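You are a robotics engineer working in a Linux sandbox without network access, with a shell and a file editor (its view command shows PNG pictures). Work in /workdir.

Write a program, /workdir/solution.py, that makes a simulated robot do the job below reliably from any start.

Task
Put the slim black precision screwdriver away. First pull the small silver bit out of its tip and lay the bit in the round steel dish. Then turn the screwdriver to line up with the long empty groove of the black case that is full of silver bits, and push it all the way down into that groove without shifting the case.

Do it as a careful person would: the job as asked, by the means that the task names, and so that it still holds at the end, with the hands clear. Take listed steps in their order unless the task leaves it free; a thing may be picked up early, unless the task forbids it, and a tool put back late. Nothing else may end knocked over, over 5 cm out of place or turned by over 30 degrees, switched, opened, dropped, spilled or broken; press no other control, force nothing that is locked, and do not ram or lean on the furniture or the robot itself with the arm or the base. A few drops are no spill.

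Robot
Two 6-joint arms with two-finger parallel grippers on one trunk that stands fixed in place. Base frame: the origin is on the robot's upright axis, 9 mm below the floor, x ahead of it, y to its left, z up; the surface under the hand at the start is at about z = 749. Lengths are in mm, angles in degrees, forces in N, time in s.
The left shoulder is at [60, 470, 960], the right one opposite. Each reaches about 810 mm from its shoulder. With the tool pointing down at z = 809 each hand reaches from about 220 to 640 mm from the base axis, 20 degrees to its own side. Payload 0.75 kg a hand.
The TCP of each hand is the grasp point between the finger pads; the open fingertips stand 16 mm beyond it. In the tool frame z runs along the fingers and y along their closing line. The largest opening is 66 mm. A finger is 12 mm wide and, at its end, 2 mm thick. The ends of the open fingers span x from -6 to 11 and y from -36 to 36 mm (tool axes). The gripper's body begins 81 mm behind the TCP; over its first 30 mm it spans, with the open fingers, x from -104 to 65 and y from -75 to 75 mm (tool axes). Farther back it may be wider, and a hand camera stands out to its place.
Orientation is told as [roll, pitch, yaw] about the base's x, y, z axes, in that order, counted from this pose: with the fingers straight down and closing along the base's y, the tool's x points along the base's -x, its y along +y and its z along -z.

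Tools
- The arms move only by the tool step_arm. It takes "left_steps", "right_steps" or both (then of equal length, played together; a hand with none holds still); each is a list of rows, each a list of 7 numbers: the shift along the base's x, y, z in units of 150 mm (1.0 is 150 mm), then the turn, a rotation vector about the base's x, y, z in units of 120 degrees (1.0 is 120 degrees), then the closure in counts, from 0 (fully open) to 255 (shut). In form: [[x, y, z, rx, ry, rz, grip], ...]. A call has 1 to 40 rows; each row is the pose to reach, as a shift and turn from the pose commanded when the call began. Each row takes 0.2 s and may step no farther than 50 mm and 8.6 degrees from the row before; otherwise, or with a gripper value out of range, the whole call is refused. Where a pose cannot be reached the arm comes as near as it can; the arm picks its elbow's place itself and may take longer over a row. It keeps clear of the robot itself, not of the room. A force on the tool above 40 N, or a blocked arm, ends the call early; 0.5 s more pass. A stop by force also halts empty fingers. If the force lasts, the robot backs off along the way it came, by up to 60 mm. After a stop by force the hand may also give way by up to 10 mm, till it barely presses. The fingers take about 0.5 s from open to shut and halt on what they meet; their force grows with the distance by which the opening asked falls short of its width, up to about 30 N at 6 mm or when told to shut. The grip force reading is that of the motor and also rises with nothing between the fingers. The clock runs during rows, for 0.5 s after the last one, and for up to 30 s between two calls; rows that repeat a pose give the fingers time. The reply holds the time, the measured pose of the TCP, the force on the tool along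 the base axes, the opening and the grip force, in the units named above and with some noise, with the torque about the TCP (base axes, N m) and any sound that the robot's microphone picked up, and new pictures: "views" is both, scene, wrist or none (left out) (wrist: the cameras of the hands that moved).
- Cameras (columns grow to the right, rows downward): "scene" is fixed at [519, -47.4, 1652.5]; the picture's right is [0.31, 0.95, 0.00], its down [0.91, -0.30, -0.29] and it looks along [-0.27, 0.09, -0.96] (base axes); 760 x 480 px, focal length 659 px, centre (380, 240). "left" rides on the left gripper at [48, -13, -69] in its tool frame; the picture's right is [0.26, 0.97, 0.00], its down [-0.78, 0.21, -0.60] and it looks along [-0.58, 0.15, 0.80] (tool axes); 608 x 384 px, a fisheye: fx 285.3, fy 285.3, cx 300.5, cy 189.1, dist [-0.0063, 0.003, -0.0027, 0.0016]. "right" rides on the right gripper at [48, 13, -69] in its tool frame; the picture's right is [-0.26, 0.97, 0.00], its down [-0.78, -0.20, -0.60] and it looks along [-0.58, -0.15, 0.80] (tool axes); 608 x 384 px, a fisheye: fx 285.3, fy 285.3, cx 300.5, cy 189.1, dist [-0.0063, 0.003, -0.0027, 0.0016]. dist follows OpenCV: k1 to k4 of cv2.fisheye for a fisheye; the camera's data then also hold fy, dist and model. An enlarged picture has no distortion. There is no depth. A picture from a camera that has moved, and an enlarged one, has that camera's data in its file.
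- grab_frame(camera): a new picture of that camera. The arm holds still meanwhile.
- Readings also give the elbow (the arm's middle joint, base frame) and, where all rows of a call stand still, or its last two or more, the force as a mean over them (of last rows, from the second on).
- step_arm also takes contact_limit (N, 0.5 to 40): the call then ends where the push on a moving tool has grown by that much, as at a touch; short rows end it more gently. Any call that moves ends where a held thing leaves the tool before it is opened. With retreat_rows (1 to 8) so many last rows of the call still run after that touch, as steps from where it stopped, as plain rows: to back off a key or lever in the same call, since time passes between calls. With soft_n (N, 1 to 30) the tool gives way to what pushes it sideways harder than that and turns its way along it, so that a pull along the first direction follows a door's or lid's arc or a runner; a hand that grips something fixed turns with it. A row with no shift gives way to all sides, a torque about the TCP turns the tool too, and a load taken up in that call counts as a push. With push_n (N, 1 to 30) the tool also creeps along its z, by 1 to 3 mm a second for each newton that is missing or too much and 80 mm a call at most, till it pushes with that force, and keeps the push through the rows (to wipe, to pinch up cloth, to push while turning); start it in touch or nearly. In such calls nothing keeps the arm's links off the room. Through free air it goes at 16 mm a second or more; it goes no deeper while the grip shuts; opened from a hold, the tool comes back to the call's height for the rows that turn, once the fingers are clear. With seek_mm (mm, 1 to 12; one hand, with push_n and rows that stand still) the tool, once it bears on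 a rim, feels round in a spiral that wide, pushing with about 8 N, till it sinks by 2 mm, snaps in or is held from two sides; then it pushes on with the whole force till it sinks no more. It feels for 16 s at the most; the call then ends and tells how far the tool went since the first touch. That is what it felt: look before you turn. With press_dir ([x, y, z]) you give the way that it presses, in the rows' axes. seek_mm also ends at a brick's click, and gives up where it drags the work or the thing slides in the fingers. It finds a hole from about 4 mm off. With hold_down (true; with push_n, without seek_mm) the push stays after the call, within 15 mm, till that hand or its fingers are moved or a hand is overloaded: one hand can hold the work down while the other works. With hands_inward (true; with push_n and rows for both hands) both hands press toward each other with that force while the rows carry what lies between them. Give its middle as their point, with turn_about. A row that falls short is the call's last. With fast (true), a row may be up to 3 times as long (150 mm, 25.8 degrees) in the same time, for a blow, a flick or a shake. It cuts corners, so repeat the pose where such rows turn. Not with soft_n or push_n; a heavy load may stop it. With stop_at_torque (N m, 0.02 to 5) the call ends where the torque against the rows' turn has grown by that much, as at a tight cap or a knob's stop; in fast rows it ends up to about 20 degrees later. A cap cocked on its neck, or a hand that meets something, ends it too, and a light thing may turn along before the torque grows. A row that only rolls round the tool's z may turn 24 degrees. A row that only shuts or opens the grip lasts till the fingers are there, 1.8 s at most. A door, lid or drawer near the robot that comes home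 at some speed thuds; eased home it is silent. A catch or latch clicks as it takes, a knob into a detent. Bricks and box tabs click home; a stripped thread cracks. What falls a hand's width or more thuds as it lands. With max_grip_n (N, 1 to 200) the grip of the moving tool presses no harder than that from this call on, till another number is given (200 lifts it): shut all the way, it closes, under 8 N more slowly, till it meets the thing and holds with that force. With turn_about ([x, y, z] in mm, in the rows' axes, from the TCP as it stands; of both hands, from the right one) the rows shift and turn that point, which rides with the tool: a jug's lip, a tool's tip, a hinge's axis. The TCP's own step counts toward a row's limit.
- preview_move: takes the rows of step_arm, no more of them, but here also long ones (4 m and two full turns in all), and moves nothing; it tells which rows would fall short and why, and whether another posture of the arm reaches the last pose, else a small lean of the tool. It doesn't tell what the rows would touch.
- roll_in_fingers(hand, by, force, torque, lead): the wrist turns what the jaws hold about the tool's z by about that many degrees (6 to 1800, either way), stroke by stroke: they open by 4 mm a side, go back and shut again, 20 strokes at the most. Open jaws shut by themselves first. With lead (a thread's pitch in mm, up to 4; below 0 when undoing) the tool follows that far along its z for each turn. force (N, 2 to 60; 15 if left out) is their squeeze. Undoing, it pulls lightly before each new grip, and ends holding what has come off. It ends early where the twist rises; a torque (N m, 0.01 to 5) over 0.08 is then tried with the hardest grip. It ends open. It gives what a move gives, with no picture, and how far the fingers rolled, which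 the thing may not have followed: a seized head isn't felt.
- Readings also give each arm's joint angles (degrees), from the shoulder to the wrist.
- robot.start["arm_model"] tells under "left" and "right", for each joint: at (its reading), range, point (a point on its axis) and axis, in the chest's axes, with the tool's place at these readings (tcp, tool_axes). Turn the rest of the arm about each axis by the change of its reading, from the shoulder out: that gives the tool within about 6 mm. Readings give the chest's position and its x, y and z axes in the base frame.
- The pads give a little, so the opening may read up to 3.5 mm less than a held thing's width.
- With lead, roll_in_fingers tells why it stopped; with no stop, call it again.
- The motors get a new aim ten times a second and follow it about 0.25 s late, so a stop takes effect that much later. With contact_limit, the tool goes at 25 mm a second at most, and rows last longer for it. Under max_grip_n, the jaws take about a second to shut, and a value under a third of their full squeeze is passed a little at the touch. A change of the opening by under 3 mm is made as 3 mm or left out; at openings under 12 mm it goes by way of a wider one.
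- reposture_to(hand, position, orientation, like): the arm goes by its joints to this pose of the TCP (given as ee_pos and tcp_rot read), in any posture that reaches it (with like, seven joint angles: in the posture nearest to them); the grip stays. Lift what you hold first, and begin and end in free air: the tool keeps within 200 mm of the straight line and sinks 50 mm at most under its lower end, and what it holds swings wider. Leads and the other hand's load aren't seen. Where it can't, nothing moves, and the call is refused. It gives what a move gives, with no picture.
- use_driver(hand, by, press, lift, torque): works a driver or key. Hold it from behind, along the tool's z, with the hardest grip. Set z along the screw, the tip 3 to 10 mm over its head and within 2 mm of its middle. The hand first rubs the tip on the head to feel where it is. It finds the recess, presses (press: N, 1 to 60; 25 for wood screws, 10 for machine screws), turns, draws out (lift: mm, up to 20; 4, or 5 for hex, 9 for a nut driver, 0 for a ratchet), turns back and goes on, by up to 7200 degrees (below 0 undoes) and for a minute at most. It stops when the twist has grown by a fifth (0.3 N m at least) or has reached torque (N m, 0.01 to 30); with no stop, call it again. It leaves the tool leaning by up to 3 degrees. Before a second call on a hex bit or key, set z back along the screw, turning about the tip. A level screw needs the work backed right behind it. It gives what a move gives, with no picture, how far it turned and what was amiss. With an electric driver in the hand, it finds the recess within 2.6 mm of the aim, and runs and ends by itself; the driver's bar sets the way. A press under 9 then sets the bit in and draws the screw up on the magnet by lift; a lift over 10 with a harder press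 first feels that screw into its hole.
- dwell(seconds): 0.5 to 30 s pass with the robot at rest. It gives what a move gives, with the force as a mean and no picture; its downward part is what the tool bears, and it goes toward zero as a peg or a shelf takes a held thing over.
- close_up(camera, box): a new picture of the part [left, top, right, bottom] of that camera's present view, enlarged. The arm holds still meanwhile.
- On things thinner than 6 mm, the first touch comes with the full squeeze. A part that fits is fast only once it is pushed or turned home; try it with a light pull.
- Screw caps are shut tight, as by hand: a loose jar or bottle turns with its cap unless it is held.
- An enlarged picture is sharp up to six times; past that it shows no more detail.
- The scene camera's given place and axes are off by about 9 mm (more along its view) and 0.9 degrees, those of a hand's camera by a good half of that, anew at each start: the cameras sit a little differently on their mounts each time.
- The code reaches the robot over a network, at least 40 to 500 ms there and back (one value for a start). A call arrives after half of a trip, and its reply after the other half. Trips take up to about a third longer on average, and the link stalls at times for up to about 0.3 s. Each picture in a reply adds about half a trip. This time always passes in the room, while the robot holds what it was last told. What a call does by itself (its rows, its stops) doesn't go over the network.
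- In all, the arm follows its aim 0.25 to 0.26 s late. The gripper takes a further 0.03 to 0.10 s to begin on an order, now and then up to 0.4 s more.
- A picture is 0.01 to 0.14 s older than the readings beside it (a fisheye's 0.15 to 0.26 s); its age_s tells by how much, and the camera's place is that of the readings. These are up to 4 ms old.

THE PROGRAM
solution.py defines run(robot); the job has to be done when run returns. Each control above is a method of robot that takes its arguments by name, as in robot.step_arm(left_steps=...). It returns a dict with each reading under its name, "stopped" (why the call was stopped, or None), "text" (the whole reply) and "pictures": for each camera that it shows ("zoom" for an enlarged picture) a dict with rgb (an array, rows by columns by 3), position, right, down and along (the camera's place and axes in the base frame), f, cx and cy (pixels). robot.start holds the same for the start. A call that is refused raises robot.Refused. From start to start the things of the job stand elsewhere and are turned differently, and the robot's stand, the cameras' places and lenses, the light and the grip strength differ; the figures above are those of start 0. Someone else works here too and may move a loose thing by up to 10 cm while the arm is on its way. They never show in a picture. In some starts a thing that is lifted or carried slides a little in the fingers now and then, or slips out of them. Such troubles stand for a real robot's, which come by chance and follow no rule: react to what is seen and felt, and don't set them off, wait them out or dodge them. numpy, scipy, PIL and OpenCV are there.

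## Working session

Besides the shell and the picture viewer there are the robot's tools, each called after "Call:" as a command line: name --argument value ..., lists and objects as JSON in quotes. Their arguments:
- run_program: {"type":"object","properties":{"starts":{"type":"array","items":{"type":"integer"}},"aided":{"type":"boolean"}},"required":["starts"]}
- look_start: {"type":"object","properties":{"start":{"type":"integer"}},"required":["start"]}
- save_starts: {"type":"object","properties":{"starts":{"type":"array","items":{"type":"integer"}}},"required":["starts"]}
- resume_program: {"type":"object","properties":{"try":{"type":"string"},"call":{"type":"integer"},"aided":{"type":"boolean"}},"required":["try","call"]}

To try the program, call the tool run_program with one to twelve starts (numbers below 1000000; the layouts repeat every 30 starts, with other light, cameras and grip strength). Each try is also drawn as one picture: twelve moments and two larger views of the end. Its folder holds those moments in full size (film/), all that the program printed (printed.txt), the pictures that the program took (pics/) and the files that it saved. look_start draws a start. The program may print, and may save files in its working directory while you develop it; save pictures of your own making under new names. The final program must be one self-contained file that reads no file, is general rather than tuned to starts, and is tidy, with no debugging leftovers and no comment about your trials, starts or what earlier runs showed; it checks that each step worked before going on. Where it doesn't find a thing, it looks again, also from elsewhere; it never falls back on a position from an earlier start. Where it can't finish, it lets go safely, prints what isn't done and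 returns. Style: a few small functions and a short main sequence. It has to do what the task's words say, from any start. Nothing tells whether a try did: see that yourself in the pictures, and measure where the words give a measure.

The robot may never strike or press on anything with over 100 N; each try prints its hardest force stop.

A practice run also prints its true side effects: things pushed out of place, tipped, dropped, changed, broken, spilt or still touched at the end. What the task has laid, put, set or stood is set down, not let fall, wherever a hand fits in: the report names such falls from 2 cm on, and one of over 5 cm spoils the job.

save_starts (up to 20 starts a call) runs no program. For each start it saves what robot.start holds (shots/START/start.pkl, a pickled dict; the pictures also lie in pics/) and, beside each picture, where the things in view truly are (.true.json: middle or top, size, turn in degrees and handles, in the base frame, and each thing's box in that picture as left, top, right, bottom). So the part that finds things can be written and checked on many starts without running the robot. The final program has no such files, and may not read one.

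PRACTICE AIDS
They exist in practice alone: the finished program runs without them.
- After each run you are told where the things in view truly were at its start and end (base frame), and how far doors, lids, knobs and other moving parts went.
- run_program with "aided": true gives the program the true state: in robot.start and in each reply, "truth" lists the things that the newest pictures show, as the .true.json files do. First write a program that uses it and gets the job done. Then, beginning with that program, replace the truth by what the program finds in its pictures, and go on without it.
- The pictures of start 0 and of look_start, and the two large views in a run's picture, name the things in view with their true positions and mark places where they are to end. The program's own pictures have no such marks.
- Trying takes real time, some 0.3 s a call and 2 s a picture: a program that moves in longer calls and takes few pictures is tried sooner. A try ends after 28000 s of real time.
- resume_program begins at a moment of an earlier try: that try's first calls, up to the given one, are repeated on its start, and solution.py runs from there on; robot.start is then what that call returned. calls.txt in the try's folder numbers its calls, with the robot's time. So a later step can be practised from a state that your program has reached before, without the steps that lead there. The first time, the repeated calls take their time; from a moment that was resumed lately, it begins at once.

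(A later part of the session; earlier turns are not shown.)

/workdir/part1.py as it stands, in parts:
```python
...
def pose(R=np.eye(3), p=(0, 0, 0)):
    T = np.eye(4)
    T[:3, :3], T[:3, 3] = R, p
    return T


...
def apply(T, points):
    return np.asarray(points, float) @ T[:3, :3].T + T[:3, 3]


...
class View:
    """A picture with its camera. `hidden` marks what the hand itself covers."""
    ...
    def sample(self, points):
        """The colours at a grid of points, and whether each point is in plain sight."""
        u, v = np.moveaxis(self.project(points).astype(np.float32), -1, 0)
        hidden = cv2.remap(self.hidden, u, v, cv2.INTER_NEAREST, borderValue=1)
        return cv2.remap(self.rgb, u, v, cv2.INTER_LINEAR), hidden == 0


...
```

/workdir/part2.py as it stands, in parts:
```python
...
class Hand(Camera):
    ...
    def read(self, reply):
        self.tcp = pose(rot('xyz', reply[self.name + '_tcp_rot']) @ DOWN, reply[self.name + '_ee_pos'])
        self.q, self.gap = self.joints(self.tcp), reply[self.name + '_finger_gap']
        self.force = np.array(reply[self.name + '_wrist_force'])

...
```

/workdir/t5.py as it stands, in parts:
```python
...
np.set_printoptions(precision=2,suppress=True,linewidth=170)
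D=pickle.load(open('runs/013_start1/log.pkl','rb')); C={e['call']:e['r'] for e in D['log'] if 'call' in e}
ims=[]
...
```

View /workdir/v/a.png

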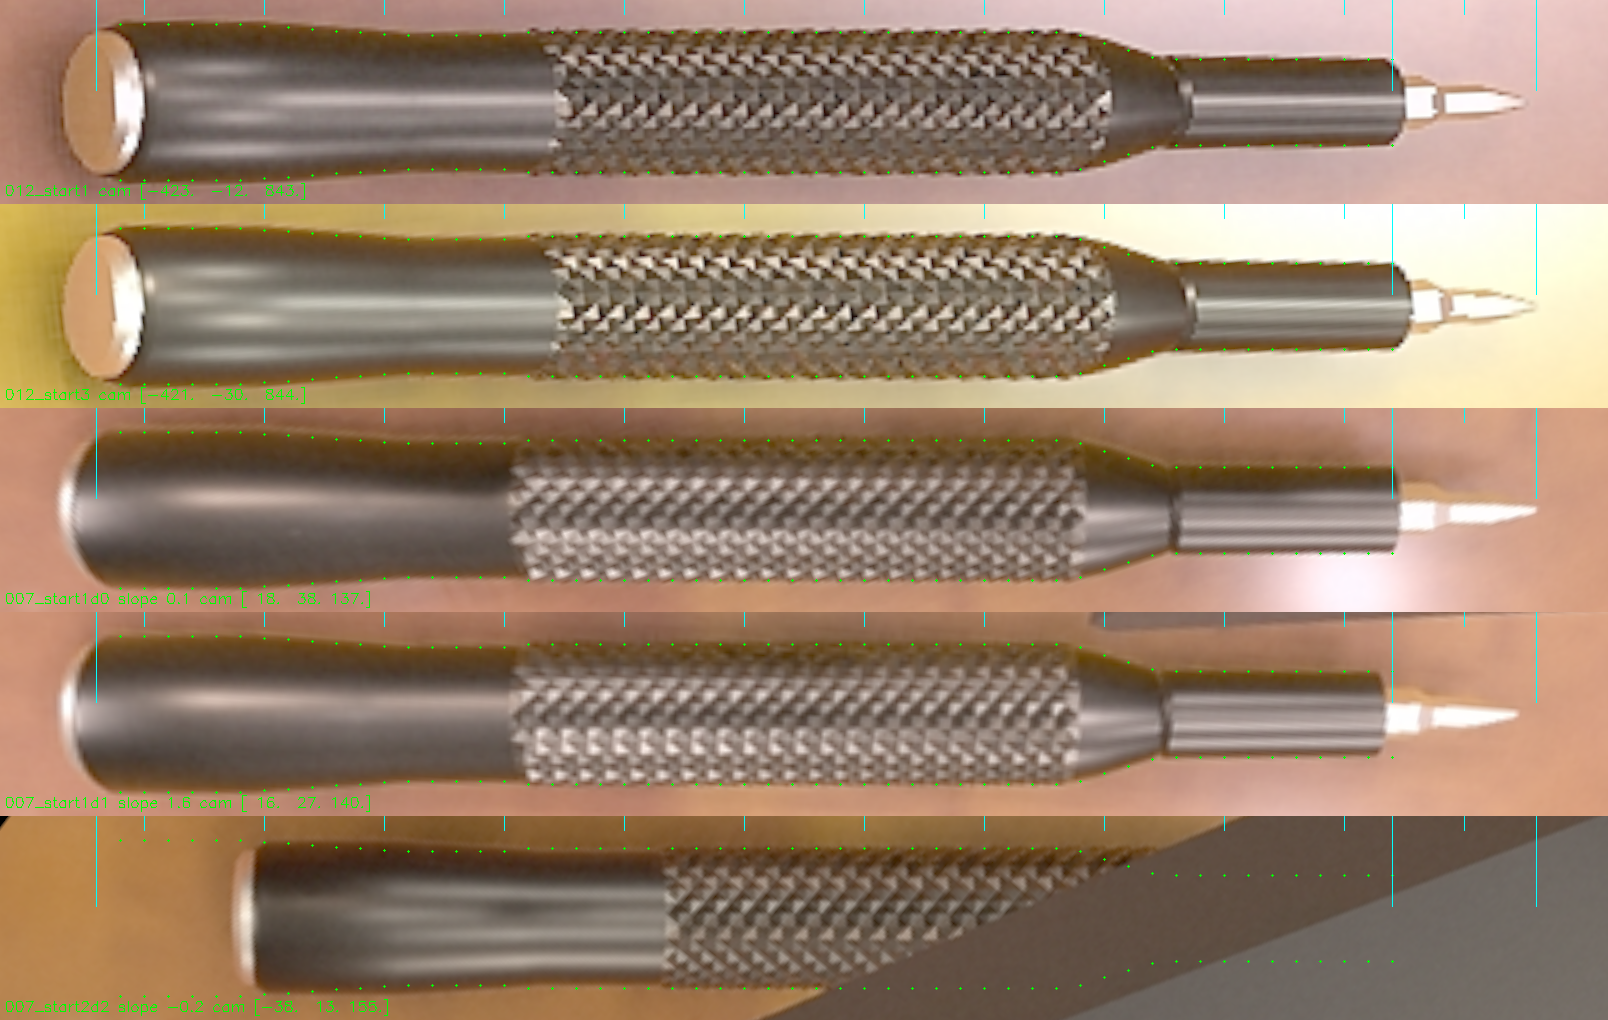

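```bash
cd /workdir && cat t7.py; cat x1.py; cat sh2.py; cat refit.py; cat lg.py; cat mk.sh; ls runs; ls runs/014*; nproc
```

```text
exec(open('part1.py').read())
import pickle
np.set_printoptions(precision=2,suppress=True,linewidth=170)
prof=[(-52.6, 6.5), (-42, 6.5), (-29, 5.6), (-20, 5.6), (-19, 5.85), (27, 5.85),(34.5, 3.6), (54, 3.6)]
ims=[]
def strip(v,T,label):
    c=apply(inv(T),v.pose[:3,3]); w=np.cross([1,0,0],c); w/=norm(w)
    S,W=np.meshgrid(np.arange(-62,72,1/12),np.arange(-8.5,8.5,1/12))
    rgb,_=v.sample(apply(T,S[...,None]*[1,0,0]+W[...,None]*w))
    im=np.clip(255*(rgb[...,::-1]/255)**.55,0,255).astype(np.uint8).copy()
    for x in np.arange(-52,54.1,2.):
        r=np.interp(x,*zip(*prof))
        for s in (-1,1): cv2.circle(im,(int((x+62)*12),int(round((s*r+8.5)*12))),1,(0,255,0),-1)
    for x in list(range(-50,70,10))+[-54,54,66]: cv2.line(im,((x+62)*12,0),((x+62)*12,14 if x%10==0 else 90),(255,255,0),1)
    cv2.putText(im,label+' cam '+str(c.round()),(4,195),0,.5,(0,255,0),1); ims.append(im)
for run,z in (('012_start1',743.7),('012_start3',736)):
    D=pickle.load(open(f'runs/{run}/log.pkl','rb')); v=View(D['pics'][4]['pic']); e=max([e for e in D['log'] if e.get('n')==4],key=lambda e:e['q'])
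    ec=max([e for e in D['log'] if e.get('n')==6],key=lambda e:e['q']); z=ec['T'][2,3]+6.5
    T=e['T']; ray=T[:3,3]-v.pose[:3,3]; G=pose(rot('z',heading(T)),T[:3,3]+ray*(z-T[2,3])/ray[2])
    T,q=fit_driver(v,G,(2,2,.01,.01,.01,1)); strip(v,T,run)
for run in ('007_start1','007_start2'):
    for e in pickle.load(open(f'runs/{run}/log.pkl','rb')):
        if e['tag']=='scene': d={t['name']:t for t in e['truth']}['precision screwdriver']
        if e['tag'] in(('d0','d1') if run[-1]=='1' else ('d2',)):
            v=View(e['pic']); T,q=fit_thing(v,DRIVER,pose(rot('z',d['yaw']),d['centre']),15); strip(v,T,run+e['tag']+' slope %.1f'%np.degrees(np.arcsin(T[2,0])))
cv2.imwrite('v/a.png',np.vstack(ims))
def run(robot):
    def go(rows, **k):
        r = robot.step_arm(left_steps=rows, **k)
        note(r['time_s'], r['left_ee_pos'], r['left_tcp_rot'], r['left_wrist_force'], r['left_finger_gap'], r['left_grip_force'], r['right_ee_pos'])
        return r
    def pic():
        View(robot.close_up(camera='left', box=[250, 90, 350, 190]).get('pictures')['zoom'])
        View(robot.close_up(camera='right', box=[270, 200, 370, 300]).get('pictures')['zoom'])
    pic()
    View(robot.close_up(camera='left', box=[220, 0, 400, 180]).get('pictures')['zoom'])
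    for g in (235, 245, 255):
        go([[0, 0, 0, 0, 0, 0, g]] * 6)
    pic()
    for k in range(2):
        go([[0, 0, 0, 0, 0, 0, 200]] * 4)
        go([[-.6/150, -1.5/150, -3/150, 0, 0, 0, 200]] * 4)
        go([[0, 0, 0, 0, 0, 0, 255]] * 6)
        pic()
# python3 sh2.py RUN cols scale n n n ...   (pictures by number, with the best fit drawn)
import sys,pickle,glob
exec(open('part1.py').read())
from ov import overlay
from mont import mont
ims=[];lab=[];D=None
for a in sys.argv[3:]:
    if '_' in a: run=a; D=pickle.load(open(f'runs/{a}/log.pkl','rb')); continue
    for n in (range(int(a.split('-')[0]),int(a.split('-')[1])+1) if '-' in a else [int(a)]):
        if n>=len(D['pics']): continue
        v=View(D['pics'][n]['pic']); F=[e for e in D['log'] if e.get('n')==n]
        if F:
            e=max(F,key=lambda e:e['q']); v.hidden=np.unpackbits(e['hidden'])[:v.hidden.size].reshape(v.hidden.shape)
            th={'screwdriver':[DRIVER.shape],'front':[DRIVER.shape],'case':[CASE.shape,GROOVE],'dish':[DISH.shape]}.get(e['thing'],[])
            ims.append(overlay(v,e['T'],th)); lab.append('%s #%d q%.2f'%(run[-3:],n,e['q']))
        else: ims.append(overlay(v,None,[])); lab.append('%s #%d'%(run[-3:],n))
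S=int(float(sys.argv[2]))
out=[]
for i in ims:
    k=S/max(i.shape[:2]); out.append(cv2.resize(i,None,fx=k,fy=k,interpolation=cv2.INTER_AREA))
mont(out,int(sys.argv[1]),'v/a.png',1,lab)
# python3 refit.py RUN n n-n ... : refits logged pictures with the present part1
import sys,pickle,time
exec(open('part1.py').read())
from ov import overlay
from mont import mont
np.set_printoptions(precision=1,suppress=True,linewidth=170)
ims=[];lab=[]
for a in sys.argv[1:]:
    if '_' in a: run=a; D=pickle.load(open(f'runs/{a}/log.pkl','rb')); continue
    front=a.endswith('f'); a=a.rstrip('f')
    for n in (range(int(a.split('-')[0]),int(a.split('-')[1])+1) if '-' in a else [int(a)]):
        F=[e for e in D['log'] if e.get('n')==n]
        if not F: continue
        v=View(D['pics'][n]['pic']); e=max(F,key=lambda e:e['q']); v.hidden=np.unpackbits(e['hidden'])[:v.hidden.size].reshape(v.hidden.shape)
        th=FRONT if front else {'screwdriver':DRIVER,'front':FRONT,'case':CASE,'dish':DISH}[e['thing']]; t0=time.time()
        T,q=fit_thing(v,th,e['guess'],e['doubt']) if np.isscalar(e['doubt']) else fit_driver(v,e['guess'],(6,.8,2,1,4,1))
        print(run,n,th.name[:5],'q %.2f -> %.2f'%(e['q'],q),T[:3,3],(T-e['T'])[:3,3],turn_between(np.eye(4),upright(T) if 0 else T),'%.2fs'%(time.time()-t0))
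        ims.append(cv2.resize(overlay(v,T,[CASE.shape,GROOVE] if th is CASE else [DRIVER.shape if th is FRONT else th.shape]),(440,440*v.rgb.shape[0]//v.rgb.shape[1]),interpolation=cv2.INTER_AREA)); lab.append('%s #%d q%.2f'%(run[-3:],n,q))
mont(ims[:12],4,'v/a.png',1,lab)
import sys,pickle,numpy as np
np.set_printoptions(precision=1,suppress=True,linewidth=170)
D=pickle.load(open(f'runs/{sys.argv[1]}/log.pkl','rb')); a,b=int(sys.argv[2]),int(sys.argv[3])
for e in D['log']:
    if 'call' in e and a<=e['call']<=b and 'left_ee_pos' in e['r']:
        r=e['r']; S=[s for s in('left','right') if s+'_steps' in e['kw']] or ['left','right']
        for s in S: print(e['call'],s[0],r['time_s'],len(e['kw'].get(s+'_steps',[])),np.array(e['kw'].get(s+'_steps',[[0]*7])[-1][:3])*150,r[s+'_ee_pos'],r[s+'_tcp_rot'],'F',r[s+'_wrist_force'],r[s+'_finger_gap'],r[s+'_grip_force'],[l for l in r['text'].split('\n') if 'sound' in l or 'hear' in l])
cat part1.py part2.py part3.py dev.py > solution.py && python3 -c "import solution"
003_start0
004_start0
004_start1
005_start0
006_start0
007_start1
007_start2
008_start3
009_start1
010_start1
011_start1
012_start1
012_start3
013_start1
014_start1
calls.txt
film
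film.png
log.pkl
pics
printed.txt
solution.py
2
```

```bash
cd /workdir && cat runs/012_start1/printed.txt | sed -n 1,200p | cut -c1-200
```

```text
   #4 screw d15 q1.00 [451.5   8.8 771.3] [-14.5  -1.7  25.3] [-0.1  4.1  2.1]
   #4 screw d15 q0.57 [458.1   9.3 755.4] [-7.9 -1.2  9.4] [-0.   0.4  1.6]
   #6 case d15 q0.61 [ 397.  -141.9  738. ] [ 1.5 -5.4 -2. ] [0.8 1.7 1.9]
   #6 case d15 q0.99 [ 397.7 -142.1  736.4] [ 2.2 -5.6 -3.6] [0.4 0.5 1.9]
   #8 dish d15 q1.00 [329.2 251.8 754. ] [-7.8 -6.2 14. ] [ 0.2  0.4 -0.1]
[9] spot [340.   22.5 740. ]
[11] True [-3.5  3.5 26. ] 547.78
[15] True [ 3.9  0.4 17. ] 559.07
   #13 screw d15 q0.80 [479.9   5.6 751.8] [-8.6 -0.4  5.8] [-0.1  1.   0.6]
   #13 screw d15 q0.50 [495.2   5.5 738.9] [ 6.7 -0.5 -7.1] [-0.2  2.4  0.9]
   #14 screw d13 q0.89 [478.2   5.8 748.8] [-1.7  0.2 -3. ] [-0.1  0.6  0.2]
   #15 screw d8 q0.85 [478.6   7.7 746.2] [ 0.4  1.9 -2.7] [ 0.1 -0.9  0.3]
   #16 screw d4 q0.86 [478.3   8.2 746.1] [-0.3  0.5 -0.1] [ 0.  -0.1 -0.1]
[29] at grasp [-6.8 -0.7 -4.6] want [-8.   0.  -3.9] [-16.6 -23.2   6.3]
   #17 in hand
[31] held q 0.81 11.3 [-6.7  0.1 -2.4] [-0.3 -1.8  0.5]
[32] STOPPED stopped in row 5 (right hand): the held thing left the tool; the commanded pose is now the measured one
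[32] the right arm was stopped: stopped in row 5 (right hand): the held thing left the tool; the commanded pose is now the measured one
   #19 screw d15 q0.84 [472.9  11.8 752.9] [-8.1 -0.2  6.9] [-0.1  1.2  0.2]
   #19 screw d15 q0.51 [488.5  12.  738.9] [ 7.5  0.  -7.1] [-0.2  2.2  0.7]
   #20 screw d13 q0.89 [472.1  12.7 749. ] [-0.8  1.  -3.9] [-0.   0.3  0.2]
   #21 screw d8 q0.83 [471.6  14.5 747.4] [-0.5  1.8 -1.6] [ 0.1 -0.6  0. ]
   #22 screw d4 q0.87 [471.5  15.4 746.3] [-0.1  0.8 -1.1] [ 0.  -0.4  0.1]
[44] at grasp [-8.1 -1.7 -4.8] want [-8.   0.  -3.9] [-16.3 -23.6   7.7]
   #23 in hand
[46] held q 0.8 11.3 [-7.1  0.2 -2.6] [-0.6 -2.6  0.3]
   #24 in hand
[48] held q 0.95 11.3 [-5.9 -0.4 -4.3] [-0.8 -1.  -0.1]
   #25 in hand
[51] held q 0.99 11.3 [-6.4 -0.4 -4.6] [-0.9 -0.2 -0.2]
   #26 screw d20 q0.19 [344.3  29.3 822.3] [3.6 7.3 8. ] [-0.1  0.   3.9]
   #28 screw d15 q0.37 [336.4  31.6 776.3] [ 5.4 12.1 30.3] [ 4.3 -1.7 -2.9]
   #28 screw d15 q0.36 [320.2  -6.1 721.7] [-10.8 -25.6 -24.3] [-1.3  0.5  2.3]
   #29 screw d15 q0.31 [581.5 133.3 734.4] [ 10.5   1.3 -11.6] [-0.4  0.  -3.2]
   #29 screw d15 q0.31 [581.5 133.5 734.3] [ 10.5   1.5 -11.7] [ 0.9 -0.1  3. ]
   #30 screw d15 q0.24 [584.8 197.2 738.3] [ 6.3  5.2 -7.7] [-0.5  0.1  0.6]
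   #30 screw d15 q0.15 [583.8 198.8 745.4] [ 5.3  6.8 -0.6] [ 1.  -0.2  0.9]
Traceback (most recent call last):
  File "solution.py", line 647, in run
    try: _run(_Robot(robot))
         ~~~~^^^^^^^^^^^^^^^
  File "solution.py", line 594, in run
    seen = track(left, DRIVER, driver, 20)
  File "solution.py", line 504, in track
    raise Trouble(f'the {hand.name} hand lost sight of the {thing.name}')
<run_path>.Trouble: the left hand lost sight of the screwdriver
```

```bash
cd /workdir && cat runs/013_start1/printed.txt | tail -30 | cut -c1-220; echo; cat runs/014_start1/printed.txt | tail -30| cut -c1-220; cat ov.py mont.py
```

```text
[62] [('precision screwdriver', [342.0, 24.0, 817.0], -119.0, 87), ('cross-head bit', [360.0, 77.0, 819.0], -119.0, 87)]
   #29 in hand
[65] held q 0.91 11.3 [-4.7 -0.4 -5.9] [ 0.4  0.5 -0.3]
   #31 dish d12 q1.00 [335.1 258.4 726.4] [ -1.9  -4.1 -13.6] [1.3 0.2 0.1]
   #31 dish d12 q1.00 [335.1 258.3 726.4] [-0.8 -2.2  8.4] [1.3 0.2 0.1]
   #31 dish d12 q1.00 [335.1 258.4 726.4] [ -3.   -6.1 -35.6] [1.4 0.2 0. ]
   #32 dish d8 q1.00 [336.  254.3 726.4] [ 0.9 -4.  -0. ] [1.1 0.2 0. ]
[72]    down 0 -48.8 -1.39 [-9.4  6.1  6.6]
[73]    down 3 -2.6 -0.99 [-9.6  4.5  6.8]
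[74]    down 6 -1.47 0.53 [-3.4  1.9 10.4]
[75]    down 9 -0.1 3.43 [-12.1   8.5  16.5]
[76]    down 12 -0.11 6.33 [-17.9  11.4  25.8]
[76] in dish 0.0 [ 0.6  0.5 14.3]
   #36 case d12 q0.76 [ 411.8 -145.8  729.3] [ -0.2  -0.3 -10.7] [-3.1 -2.1  1.7]
   #36 case d12 q0.76 [ 411.8 -145.8  729.3] [-10.3 -12.1  11.3] [-3.1 -2.   1.8]
   #36 case d12 q0.78 [ 410.7 -146.   731.3] [  8.8  11.3 -30.7] [-2.4 -0.8  2.1]
   #37 case d14 q0.81 [ 410.  -140.2  721.5] [-0.7  5.8 -9.8] [-2.1  2.1  0.6]
   #38 case d9 q0.20 [ 409.5 -137.6  714.9] [-0.5  2.6 -6.6] [1.4 1.4 0.4]
Traceback (most recent call last):
  File "solution.py", line 734, in run
    try: _run(_Robot(robot))
         ~~~~^^^^^^^^^^^^^^^
  File "solution.py", line 668, in run
    case = approach(right, CASE, find(right, CASE), seat @ inv(right.held), (65, 25, 10))
  File "solution.py", line 556, in approach
    seen = track(hand, thing, seen, min(2 + norm((hand.T - before)[:3, 3]) / 8, 15))
  File "solution.py", line 547, in track
    raise Trouble(f'the {hand.name} hand lost sight of the {thing.name}')
<run_path>.Trouble: the right hand lost sight of the case


[4] 73.7 [363.7, 94.0, 832.2] [-0.2, 39.4, 68.1] [-5.2, 5.9, 4.1] 4.6 0.0 [337.0, 14.0, 827.8]
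[5] 75.7 [364.0, 94.0, 831.9] [-0.2, 39.3, 68.2] [-12.8, 9.1, 2.7] 2.0 0.1 [337.0, 14.0, 827.8]
[6] 77.5 [364.2, 93.5, 832.3] [-0.4, 39.5, 68.0] [-9.0, 6.7, 3.7] 0.0 25.5 [336.8, 14.0, 827.7]
[9] 80.0 [364.2, 93.5, 832.3] [-0.5, 39.5, 67.9] [1.6, -1.7, 0.0] 14.0 0.0 [336.8, 14.0, 827.7]
[10] 81.4 [362.9, 93.2, 830.1] [-0.1, 39.4, 67.9] [-11.6, 11.1, 3.9] 14.0 0.0 [336.8, 14.0, 827.7]
[11] 83.4 [362.8, 92.7, 829.6] [-0.1, 39.6, 68.0] [-12.3, 9.5, 5.3] 0.0 25.7 [336.6, 13.9, 827.6]
[14] 86.7 [362.2, 92.7, 829.3] [0.0, 39.6, 67.9] [1.6, -0.8, 0.7] 14.0 0.1 [336.6, 13.9, 827.6]
[15] 88.1 [362.6, 90.9, 827.0] [-0.5, 39.3, 67.9] [-7.8, 8.1, 5.4] 14.0 0.1 [336.6, 13.9, 827.6]
[16] 90.2 [362.6, 90.7, 826.7] [-0.6, 39.4, 67.6] [-9.2, 8.1, 5.0] 1.7 32.9 [336.7, 13.6, 827.4]
import cv2, numpy as np
def overlay(view, T, pieces, G=None, size=None):
    im = np.clip(255*(view.rgb[..., ::-1]/255)**.6,0,255).astype(np.uint8).copy()
    im[view.hidden>0] = (im[view.hidden>0]*.8+np.array([50,0,0])).astype(np.uint8)
    for P,c in ((G,(255,128,0)),(T,(0,255,0))):
        if P is None: continue
        for grp in pieces:
            m=view.cover([q@P[:3,:3].T+P[:3,3] for q in grp])
            cs,_=cv2.findContours(m,cv2.RETR_LIST,cv2.CHAIN_APPROX_NONE)
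            for k in cs:
                for p in k[::5,0]: im[p[1]:p[1]+2,p[0]:p[0]+2]=c
    return im
import sys,cv2,numpy as np
def mont(files,cols,out,scale=1.0,labels=None):
    ims=[cv2.imread(f) if isinstance(f,str) else f for f in files]
    h=max(i.shape[0] for i in ims); w=max(i.shape[1] for i in ims)
    rows=(len(ims)+cols-1)//cols
    M=np.zeros((rows*h,cols*w,3),np.uint8)
    for k,i in enumerate(ims):
        i=i.copy()
        lab=labels[k] if labels else (files[k][-28:] if isinstance(files[k],str) else str(k))
        cv2.putText(i,lab,(4,18),0,0.55,(0,255,0),1)
        M[k//cols*h:k//cols*h+i.shape[0],k%cols*w:k%cols*w+i.shape[1]]=i
    if scale!=1: M=cv2.resize(M,None,fx=scale,fy=scale,interpolation=cv2.INTER_AREA)
    cv2.imwrite(out,M)
if __name__=='__main__':
    mont(sys.argv[4:],int(sys.argv[2]),sys.argv[1],float(sys.argv[3]))
```

```bash
cd /workdir && cat runs/013_start1/printed.txt | head -50 | cut -c1-220; python3 sh2.py 4 440 013_start1 18-27; ls runs/014_start1/pics
```

```text
   #4 screw d12 q0.98 [457.    9.2 760.7] [-9.  -1.3 14.7] [-0.   2.8  2. ]
   #4 screw d12 q0.98 [463.3   9.6 748.1] [-13.8  -1.6  24.1] [-0.   1.3  2. ]
   #4 screw d12 q1.00 [451.6   8.9 771. ] [-3.3 -0.9  3. ] [-0.1  4.   2.1]
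   #6 case d12 q0.60 [ 397.  -141.9  738. ] [ 1.5 -5.4 -2. ] [0.8 1.7 1.9]
   #6 case d12 q0.60 [ 397.  -141.9  738. ] [-7.7 -2.3 20. ] [0.8 1.7 1.9]
   #6 case d12 q0.60 [ 397.  -141.9  738. ] [ 10.6  -8.5 -24. ] [0.8 1.7 1.9]
   #6 case d12 q0.99 [ 397.7 -142.1  736.4] [ 2.2 -5.6 -3.6] [0.4 0.5 1.9]
   #6 case d12 q0.99 [ 397.7 -142.1  736.4] [-7.  -2.6 18.4] [0.4 0.5 1.9]
   #6 case d12 q0.99 [ 397.7 -142.1  736.4] [ 11.3  -8.7 -25.6] [0.4 0.5 1.9]
   #8 dish d12 q1.00 [329.3 251.8 753.9] [-7.7 -6.2 13.9] [ 0.2  0.3 -0.1]
   #8 dish d12 q1.00 [329.5 252.1 753.3] [-15.1 -13.1  35.3] [ 0.3  0.3 -0.1]
   #8 dish d12 q1.00 [329.1 251.6 754.4] [-0.3  0.8 -7.6] [ 0.1  0.4 -0.1]
[9] spot [340.   22.5 740. ]
[11] True [-3.5  3.4 25.9] 547.79
[15] True [ 3.9  0.7 16.6] 559.19
   #13 screw d12 q0.82 [480.4   5.5 752. ] [-8.1 -0.5  6. ] [-0.1  0.9  0.6]
   #13 screw d12 q0.81 [479.9   5.6 752.6] [ 13.4  -1.6 -15.4] [-0.1  1.   0.6]
   #14 screw d14 q0.88 [477.9   5.9 748.9] [-2.5  0.4 -3.1] [-0.1  0.8  0.3]
   #15 screw d7 q0.84 [479.    7.2 746. ] [ 1.   1.3 -2.9] [ 0.1 -1.1  0.3]
[27]    down 0 -22.34 1.01 [-17.3 -22.7   7. ]
[28]    down 3 -1.09 2.91 [-15.6 -22.6   7.2]
[29]    down 6 0.02 5.94 [0.4 0.4 7.8]
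   #16 screw d4 q0.84 [477.5   8.2 746.5] [-1.5  1.   0.5] [ 0.  -0.1 -0.2]
[30] at grasp [-4.4  0.7 -4.4] want [-8.   0.  -3.9] [0.4 0.4 7.8]
   #17 in hand
[32] held q 0.74 11.3 [-5.9  0.7 -2.7] [ 0.2 -1.9 -0. ]
   #18 in hand
[34] held q 0.93 11.3 [-4.7  0.  -4.2] [ 0.1 -1.7 -0. ]
   #19 in hand
[37] held q 0.99 11.3 [-5.3 -0.3 -5.2] [ 0.4 -0.4 -0.2]
   #20 front d15 q0.93 [331.3  26.5 803. ] [ -7.    3.4 -13.5] [ 6.  -1.9 -6.8]
   #21 front d7 q0.94 [333.5  28.3 802.8] [ 2.1  1.8 -0.2] [ 1.1 -0.4 -0.4]
   #22 front d4 q0.92 [333.9  28.2 803.2] [ 0.5 -0.1  0.4] [-0.1  0.1 -0.1]
   #23 front d4 q0.91 [333.9  27.4 803. ] [-0.  -0.7 -0.1] [-0.3  0.1 -0. ]
[47] at pinch [60.2  0.8 -2.4] want [59.3  0.  -2. ]
   #24 front d3 q0.92 [333.5  27.3 802.9] [-0.4 -0.1 -0.1] [-0.   0.   0.1]
[49] pinched 0.0 [60.4  0.4 -2.5] [-6.5  4.2 -1.2] [12.4 17.6 -7. ]
[51] pull 6 0.0 [ 5.4 -1.9 -0.7] [-0.   0.3  0. ] [ 11.8 -10.1  -7. ] [11.8 17.4 -6.7]
[54] pull 12 0.0 [11.2 -1.1 -2.1] [-0.   0.3  0. ] [ 13.5 -10.6  -8.5] [12.2 17.  -6.4]
[57] pull 20 0.0 [18.8 -1.  -2.4] [-0.   0.3  0. ] [ 13.  -10.7  -7.4] [12.6 17.5 -6.6]
[60] pull 30 0.0 [29.  -0.2 -1.8] [-0.   0.3  0. ] [10.1 -9.6 -8.7] [10.6 17.7 -6.3]
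[62] [('precision screwdriver', [342.0, 24.0, 817.0], -119.0, 87), ('cross-head bit', [360.0, 77.0, 819.0], -119.0, 87)]
   #29 in hand
[65] held q 0.91 11.3 [-4.7 -0.4 -5.9] [ 0.4  0.5 -0.3]
   #31 dish d12 q1.00 [335.1 258.4 726.4] [ -1.9  -4.1 -13.6] [1.3 0.2 0.1]
   #31 dish d12 q1.00 [335.1 258.3 726.4] [-0.8 -2.2  8.4] [1.3 0.2 0.1]
   #31 dish d12 q1.00 [335.1 258.4 726.4] [ -3.   -6.1 -35.6] [1.4 0.2 0. ]
   #32 dish d8 q1.00 [336.  254.3 726.4] [ 0.9 -4.  -0. ] [1.1 0.2 0. ]
[72]    down 0 -48.8 -1.39 [-9.4  6.1  6.6]
[73]    down 3 -2.6 -0.99 [-9.6  4.5  6.8]
060_zoom.json
060_zoom.png
061_zoom.json
061_zoom.png
062_zoom.json
062_zoom.png
063_zoom.json
063_zoom.png
068_zoom.json
068_zoom.png
069_zoom.json
069_zoom.png
074_zoom.json
074_zoom.png
075_zoom.json
075_zoom.png
080_zoom.json
080_zoom.png
081_zoom.json
081_zoom.png
```

View /workdir/v/a.png

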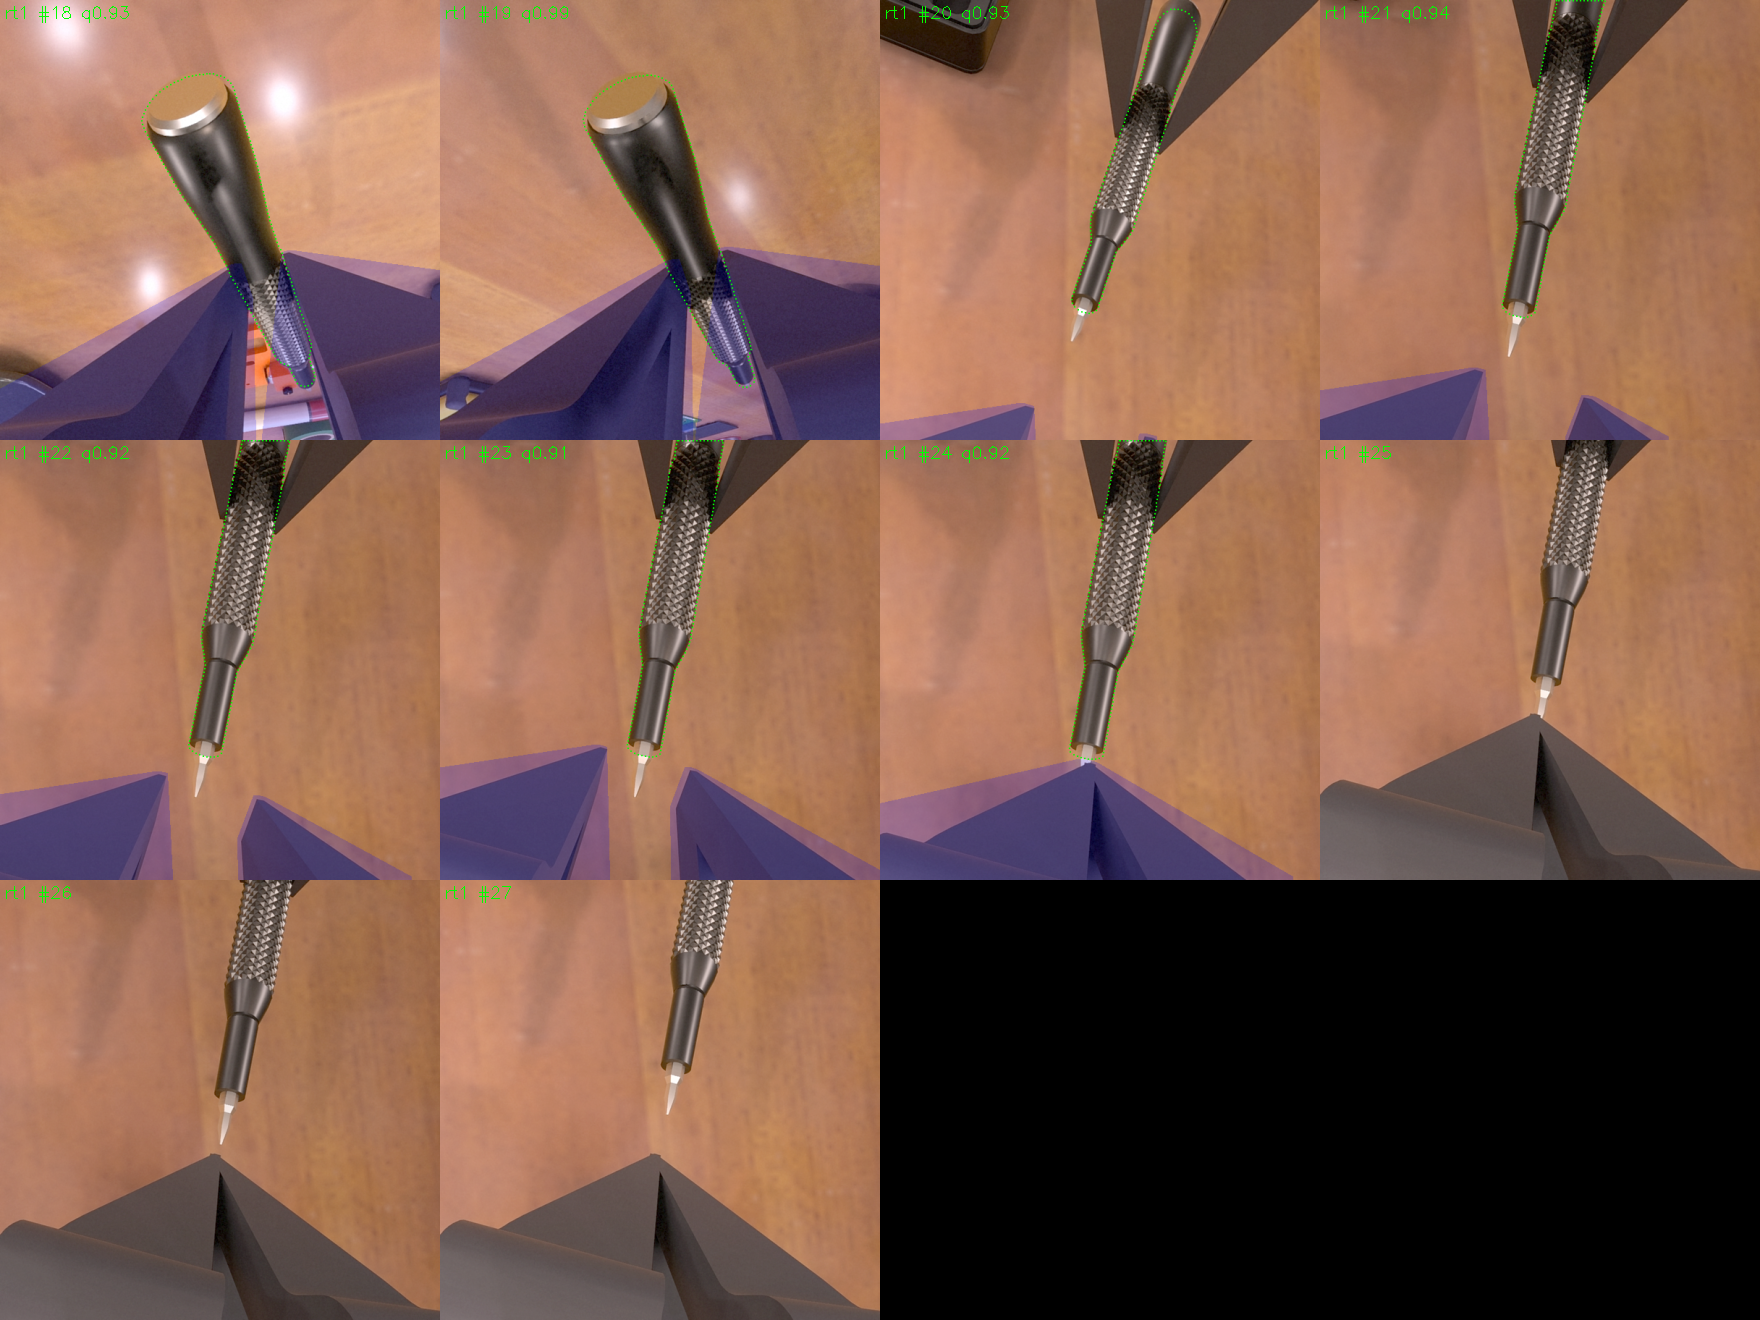

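```bash
cd /workdir && cat > t8.py <<'E'
exec(open('part1.py').read())
import pickle
np.set_printoptions(precision=2,suppress=True,linewidth=170)
prof=[(-52.6, 6.5), (-42, 6.5), (-29, 5.6), (-20, 5.6), (-19, 5.85), (27, 5.85),(34.5, 3.6), (54, 3.6)]
ims=[]
def strip(v,T,label):
    c=apply(inv(T),v.pose[:3,3]); w=np.cross([1,0,0],c); w/=norm(w)
    S,W=np.meshgrid(np.arange(-62,72,1/13),np.arange(-8.5,8.5,1/13))
    rgb,_=v.sample(apply(T,S[...,None]*[1,0,0]+W[...,None]*w))
    im=np.clip(255*(rgb[...,::-1]/255)**.55,0,255).astype(np.uint8).copy()
    for x in np.arange(-52,54.1,2.):
        r=np.interp(x,*zip(*prof))
        for s in (-1,1): cv2.circle(im,(int((x+62)*13),int(round((s*r+8.5)*13))),1,(0,255,0),-1)
    for x in list(range(-50,70,10))+[-54,54,66]: cv2.line(im,((x+62)*13,0),((x+62)*13,14 if x%10==0 else 90),(255,255,0),1)
    cv2.putText(im,label+' cam '+str(c.round()),(4,195),0,.5,(0,255,0),1); ims.append(im)
D=pickle.load(open('runs/013_start1/log.pkl','rb'))
for n in (13,14,20,21,23):
    v=View(D['pics'][n]['pic']); e=max([e for e in D['log'] if e.get('n')==n],key=lambda e:e['q'])
    T=e['T']; strip(v,T,'#%d slope %.1f'%(n,np.degrees(np.arcsin(T[2,0]))))
    print(n,v.f,v.centre,v.rgb.shape,v.pose[:3,3],{k:x for k,x in D['pics'][n]['pic'].items() if k not in('rgb',)})
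cv2.imwrite('v/a.png',np.vstack(ims))
E
python3 t8.py
```

```text
13 1057.2 [284.  674.7] (608, 608, 3) [303.9  15.7 930.4] {'position': array([303.9,  15.7, 930.4]), 'right': array([0.2 , 0.98, 0.1 ]), 'down': array([ 0.46, -0.18,  0.87]), 'along': array([ 0.87, -0.13, -0.48]), 'f': 1057.2, 'cx': 284.5, 'cy': 675.2, 'age_s': 0.184}
14 675.2 [309.5 546.7] (608, 608, 3) [368.5   4.  865.2] {'position': array([368.5,   4. , 865.2]), 'right': array([0.13, 0.99, 0.1 ]), 'down': array([ 0.49, -0.16,  0.86]), 'along': array([ 0.86, -0.06, -0.5 ]), 'f': 675.2, 'cx': 310.0, 'cy': 547.2, 'age_s': 0.167}
20 924.7 [262.9 741.7] (608, 608, 3) [389.  160.7 966.2] {'position': array([389. , 160.7, 966.2]), 'right': array([-0.98,  0.06,  0.18]), 'down': array([ 0.03,  0.99, -0.16]), 'along': array([-0.19, -0.15, -0.97]), 'f': 924.7, 'cx': 263.4, 'cy': 742.2, 'age_s': 0.197}
21 844.1 [270.3 675.8] (608, 608, 3) [383.1 119.1 939.4] {'position': array([383.1, 119.1, 939.4]), 'right': array([-0.97,  0.16,  0.17]), 'down': array([ 0.16,  0.99, -0.05]), 'along': array([-0.18, -0.02, -0.98]), 'f': 844.1, 'cx': 270.8, 'cy': 676.3, 'age_s': 0.18}
23 694.7 [268.  560.2] (608, 608, 3) [377.   97.  915.4] {'position': array([377. ,  97. , 915.4]), 'right': array([-0.97,  0.17,  0.16]), 'down': array([ 0.17,  0.98, -0.03]), 'along': array([-0.17, -0.  , -0.99]), 'f': 694.7, 'cx': 268.5, 'cy': 560.7, 'age_s': 0.169}
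```

View /workdir/v/a.png

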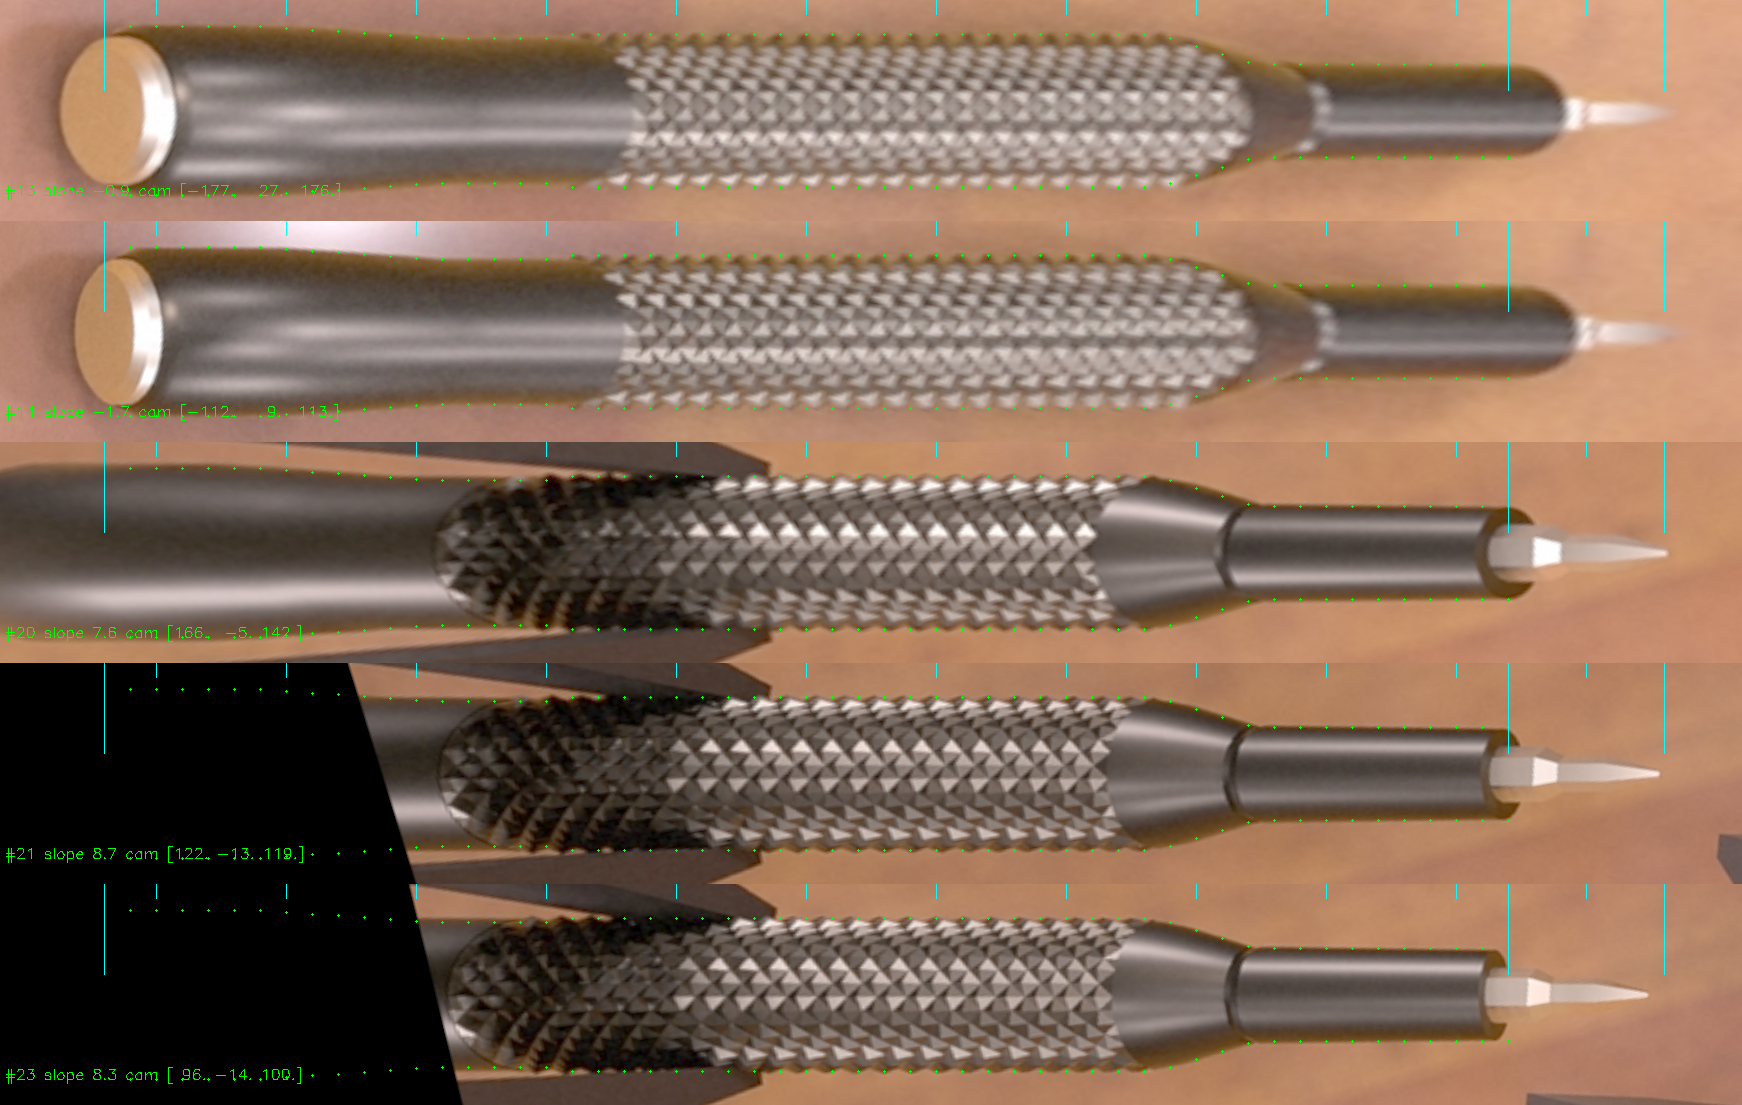

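```bash
cd /workdir && cat > t9.py <<'E'
exec(open('part1.py').read())
import pickle
np.set_printoptions(precision=1,suppress=True,linewidth=170)
D=pickle.load(open('runs/013_start1/log.pkl','rb'))
def tri(rays):
    A=sum(np.eye(3)-np.outer(d,d) for o,d in rays); b=sum((np.eye(3)-np.outer(d,d))@o for o,d in rays); p=np.linalg.solve(A,b)
    return p,np.array([norm(np.cross(p-o,d)) for o,d in rays])
def ray(n,pt):
    v=View(D['pics'][n]['pic']); e=max([e for e in D['log'] if e.get('n')==n],key=lambda e:e['q'])
    p=apply(e['T'],pt); o=v.pose[:3,3]; return o,(p-o)/norm(p-o),p
for ns,pt in (((20,21,22,23),(54,0,0)),((21,22,23),(54,0,0)),((20,21),(54,0,0)),((20,21,22,23),(27,0,0)),((13,14,15,16),(-20,0,0)),((14,15,16),(-20,0,0)),((31,32),(0,0,29))):
    R=[ray(n,pt) for n in ns]; p,res=tri([r[:2] for r in R])
    print(ns,pt,'tri',p,'res',res,'fits',[r[2] for r in R],'deeper by %.1f of %.0f'%((p-R[-1][2])@R[-1][1],norm(R[-1][2]-R[-1][0])))
# bit tip by hand from the montage (440 px of 608)
k=608/440
pts={23:(635-440,796-440),25:None,26:(221,1144-880),27:(667-440,1114-880),22:(196,796-440),21:(1509-1320,356),20:(1072-880,341)}
def r2(n):
    v=View(D['pics'][n]['pic']); uv=np.array(pts[n])*k; d=v.pose[:3,:3]@np.r_[(uv-v.centre)/v.f,1]; return v.pose[:3,3],d/norm(d)
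for ns in ((20,21,22,23),(23,26,27),(26,27),(20,21,22,23,26,27)):
    p,res=tri([r2(n) for n in ns]); o,d,q=ray(23,(65,0,0)); print(ns,p,res,'fit',q,'deeper %.1f'%((p-q)@d))
E
python3 t9.py; python3 - <<'E'
import json,glob
for s in range(0,40):
    try: T=json.load(open(glob.glob(f'/workdir/shots/{s}/pics/*scene.true.json')[0]))
    except Exception as e: print(e); break
    T=T if isinstance(T,list) else T.get('things',T)
    print(s,[(t['name'][:9],t['size']) for t in T if any(w in t['name'] for w in('precision','dish','case')) ],end='\n') if s<8 or s in(31,33) else None
E
```

```text
(20, 21, 22, 23) (54, 0, 0) tri [353.1  77.8 812.1] res [1.8 0.5 0.7 1. ] fits [array([350.8,  76.4, 810.2]), array([353.2,  77.9, 811. ]), array([353.7,  77.8, 811.3]), array([353.7,  77.1, 810.8])] deeper by -1.2 of 109
(21, 22, 23) (54, 0, 0) tri [352.1  76.1 805. ] res [0.4 0.2 0.3] fits [array([353.2,  77.9, 811. ]), array([353.7,  77.8, 811.3]), array([353.7,  77.1, 810.8])] deeper by 6.1 of 109
(20, 21) (54, 0, 0) tri [353.1  79.4 815.5] res [1. 1.] fits [array([350.8,  76.4, 810.2]), array([353.2,  77.9, 811. ])] deeper by -4.7 of 138
(20, 21, 22, 23) (27, 0, 0) tri [343.4  53.2 808.2] res [1.8 0.6 0.7 0.9] fits [array([341. ,  51.5, 806.6]), array([343.3,  53.1, 806.9]), array([343.8,  53. , 807.2]), array([343.8,  52.3, 806.9])] deeper by -1.3 of 122
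(13, 14, 15, 16) (-20, 0, 0) tri [469.8   4.1 736.7] res [3.7 1.4 1.7 1.1] fits [array([460.5,   3.6, 752.3]), array([458.1,   3.8, 749.5]), array([459.1,   5.1, 746.2]), array([457.6,   6.1, 746.6])] deeper by 15.8 of 83
(14, 15, 16) (-20, 0, 0) tri [467.    4.7 738. ] res [0.8 0.4 0.7] fits [array([458.1,   3.8, 749.5]), array([459.1,   5.1, 746.2]), array([457.6,   6.1, 746.6])] deeper by 12.9 of 83
(31, 32) (0, 0, 29) tri [328.9 246.7 666.6] res [0.9 0.9] fits [array([335.2, 257.7, 755.4]), array([336.1, 253.8, 755.3])] deeper by 89.3 of 147
(20, 21, 22, 23) [356.3  87.2 809.9] [1.7 0.7 0.7 0.9] fit [357.7  87.2 812.4] deeper 2.7
(23, 26, 27) [355.4  86.3 804.1] [0.6 0.3 0.4] fit [357.7  87.2 812.4] deeper 8.6
(26, 27) [356.   87.2 807.2] [0.1 0.1] fit [357.7  87.2 812.4] deeper 5.4
(20, 21, 22, 23, 26, 27) [356.4  87.3 809.6] [1.9 0.5 0.5 1.  0.4 0.5] fit [357.7  87.2 812.4] deeper 2.9
0 [('precision', [13.0, 13.0, 108.0]), ('steel par', [106.0, 103.0, 30.0]), ('bit case ', [16.0, 120.0])]
1 [('precision', [13.0, 13.0, 108.0]), ('steel par', [105.0, 103.0, 30.0]), ('bit case ', [16.0, 120.0])]
2 [('precision', [13.0, 13.0, 108.0]), ('steel par', [107.0, 104.0, 30.0]), ('bit case ', [16.0, 120.0]), ('bit case', [106.0, 130.0, 20.0])]
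3 [('precision', [13.0, 13.0, 108.0]), ('steel par', [104.0, 102.0, 29.0]), ('bit case ', [16.0, 120.0])]
4 [('precision', [13.0, 13.0, 108.0]), ('steel par', [106.0, 104.0, 28.0]), ('bit case ', [16.0, 120.0])]
5 [('precision', [13.0, 13.0, 108.0]), ('steel par', [105.0, 103.0, 29.0]), ('bit case ', [16.0, 120.0]), ('bit case', [106.0, 130.0, 20.0])]
6 [('precision', [13.0, 13.0, 108.0]), ('steel par', [104.0, 102.0, 29.0]), ('bit case ', [16.0, 120.0])]
7 [('precision', [13.0, 13.0, 108.0]), ('steel par', [107.0, 104.0, 29.0]), ('bit case ', [16.0, 120.0])]
31 [('precision', [13.0, 13.0, 108.0]), ('steel par', [105.0, 103.0, 30.0]), ('bit case ', [16.0, 120.0])]
33 [('precision', [13.0, 13.0, 108.0]), ('steel par', [104.0, 102.0, 29.0]), ('bit case ', [16.0, 120.0]), ('bit case', [106.0, 130.0, 20.0])]
```

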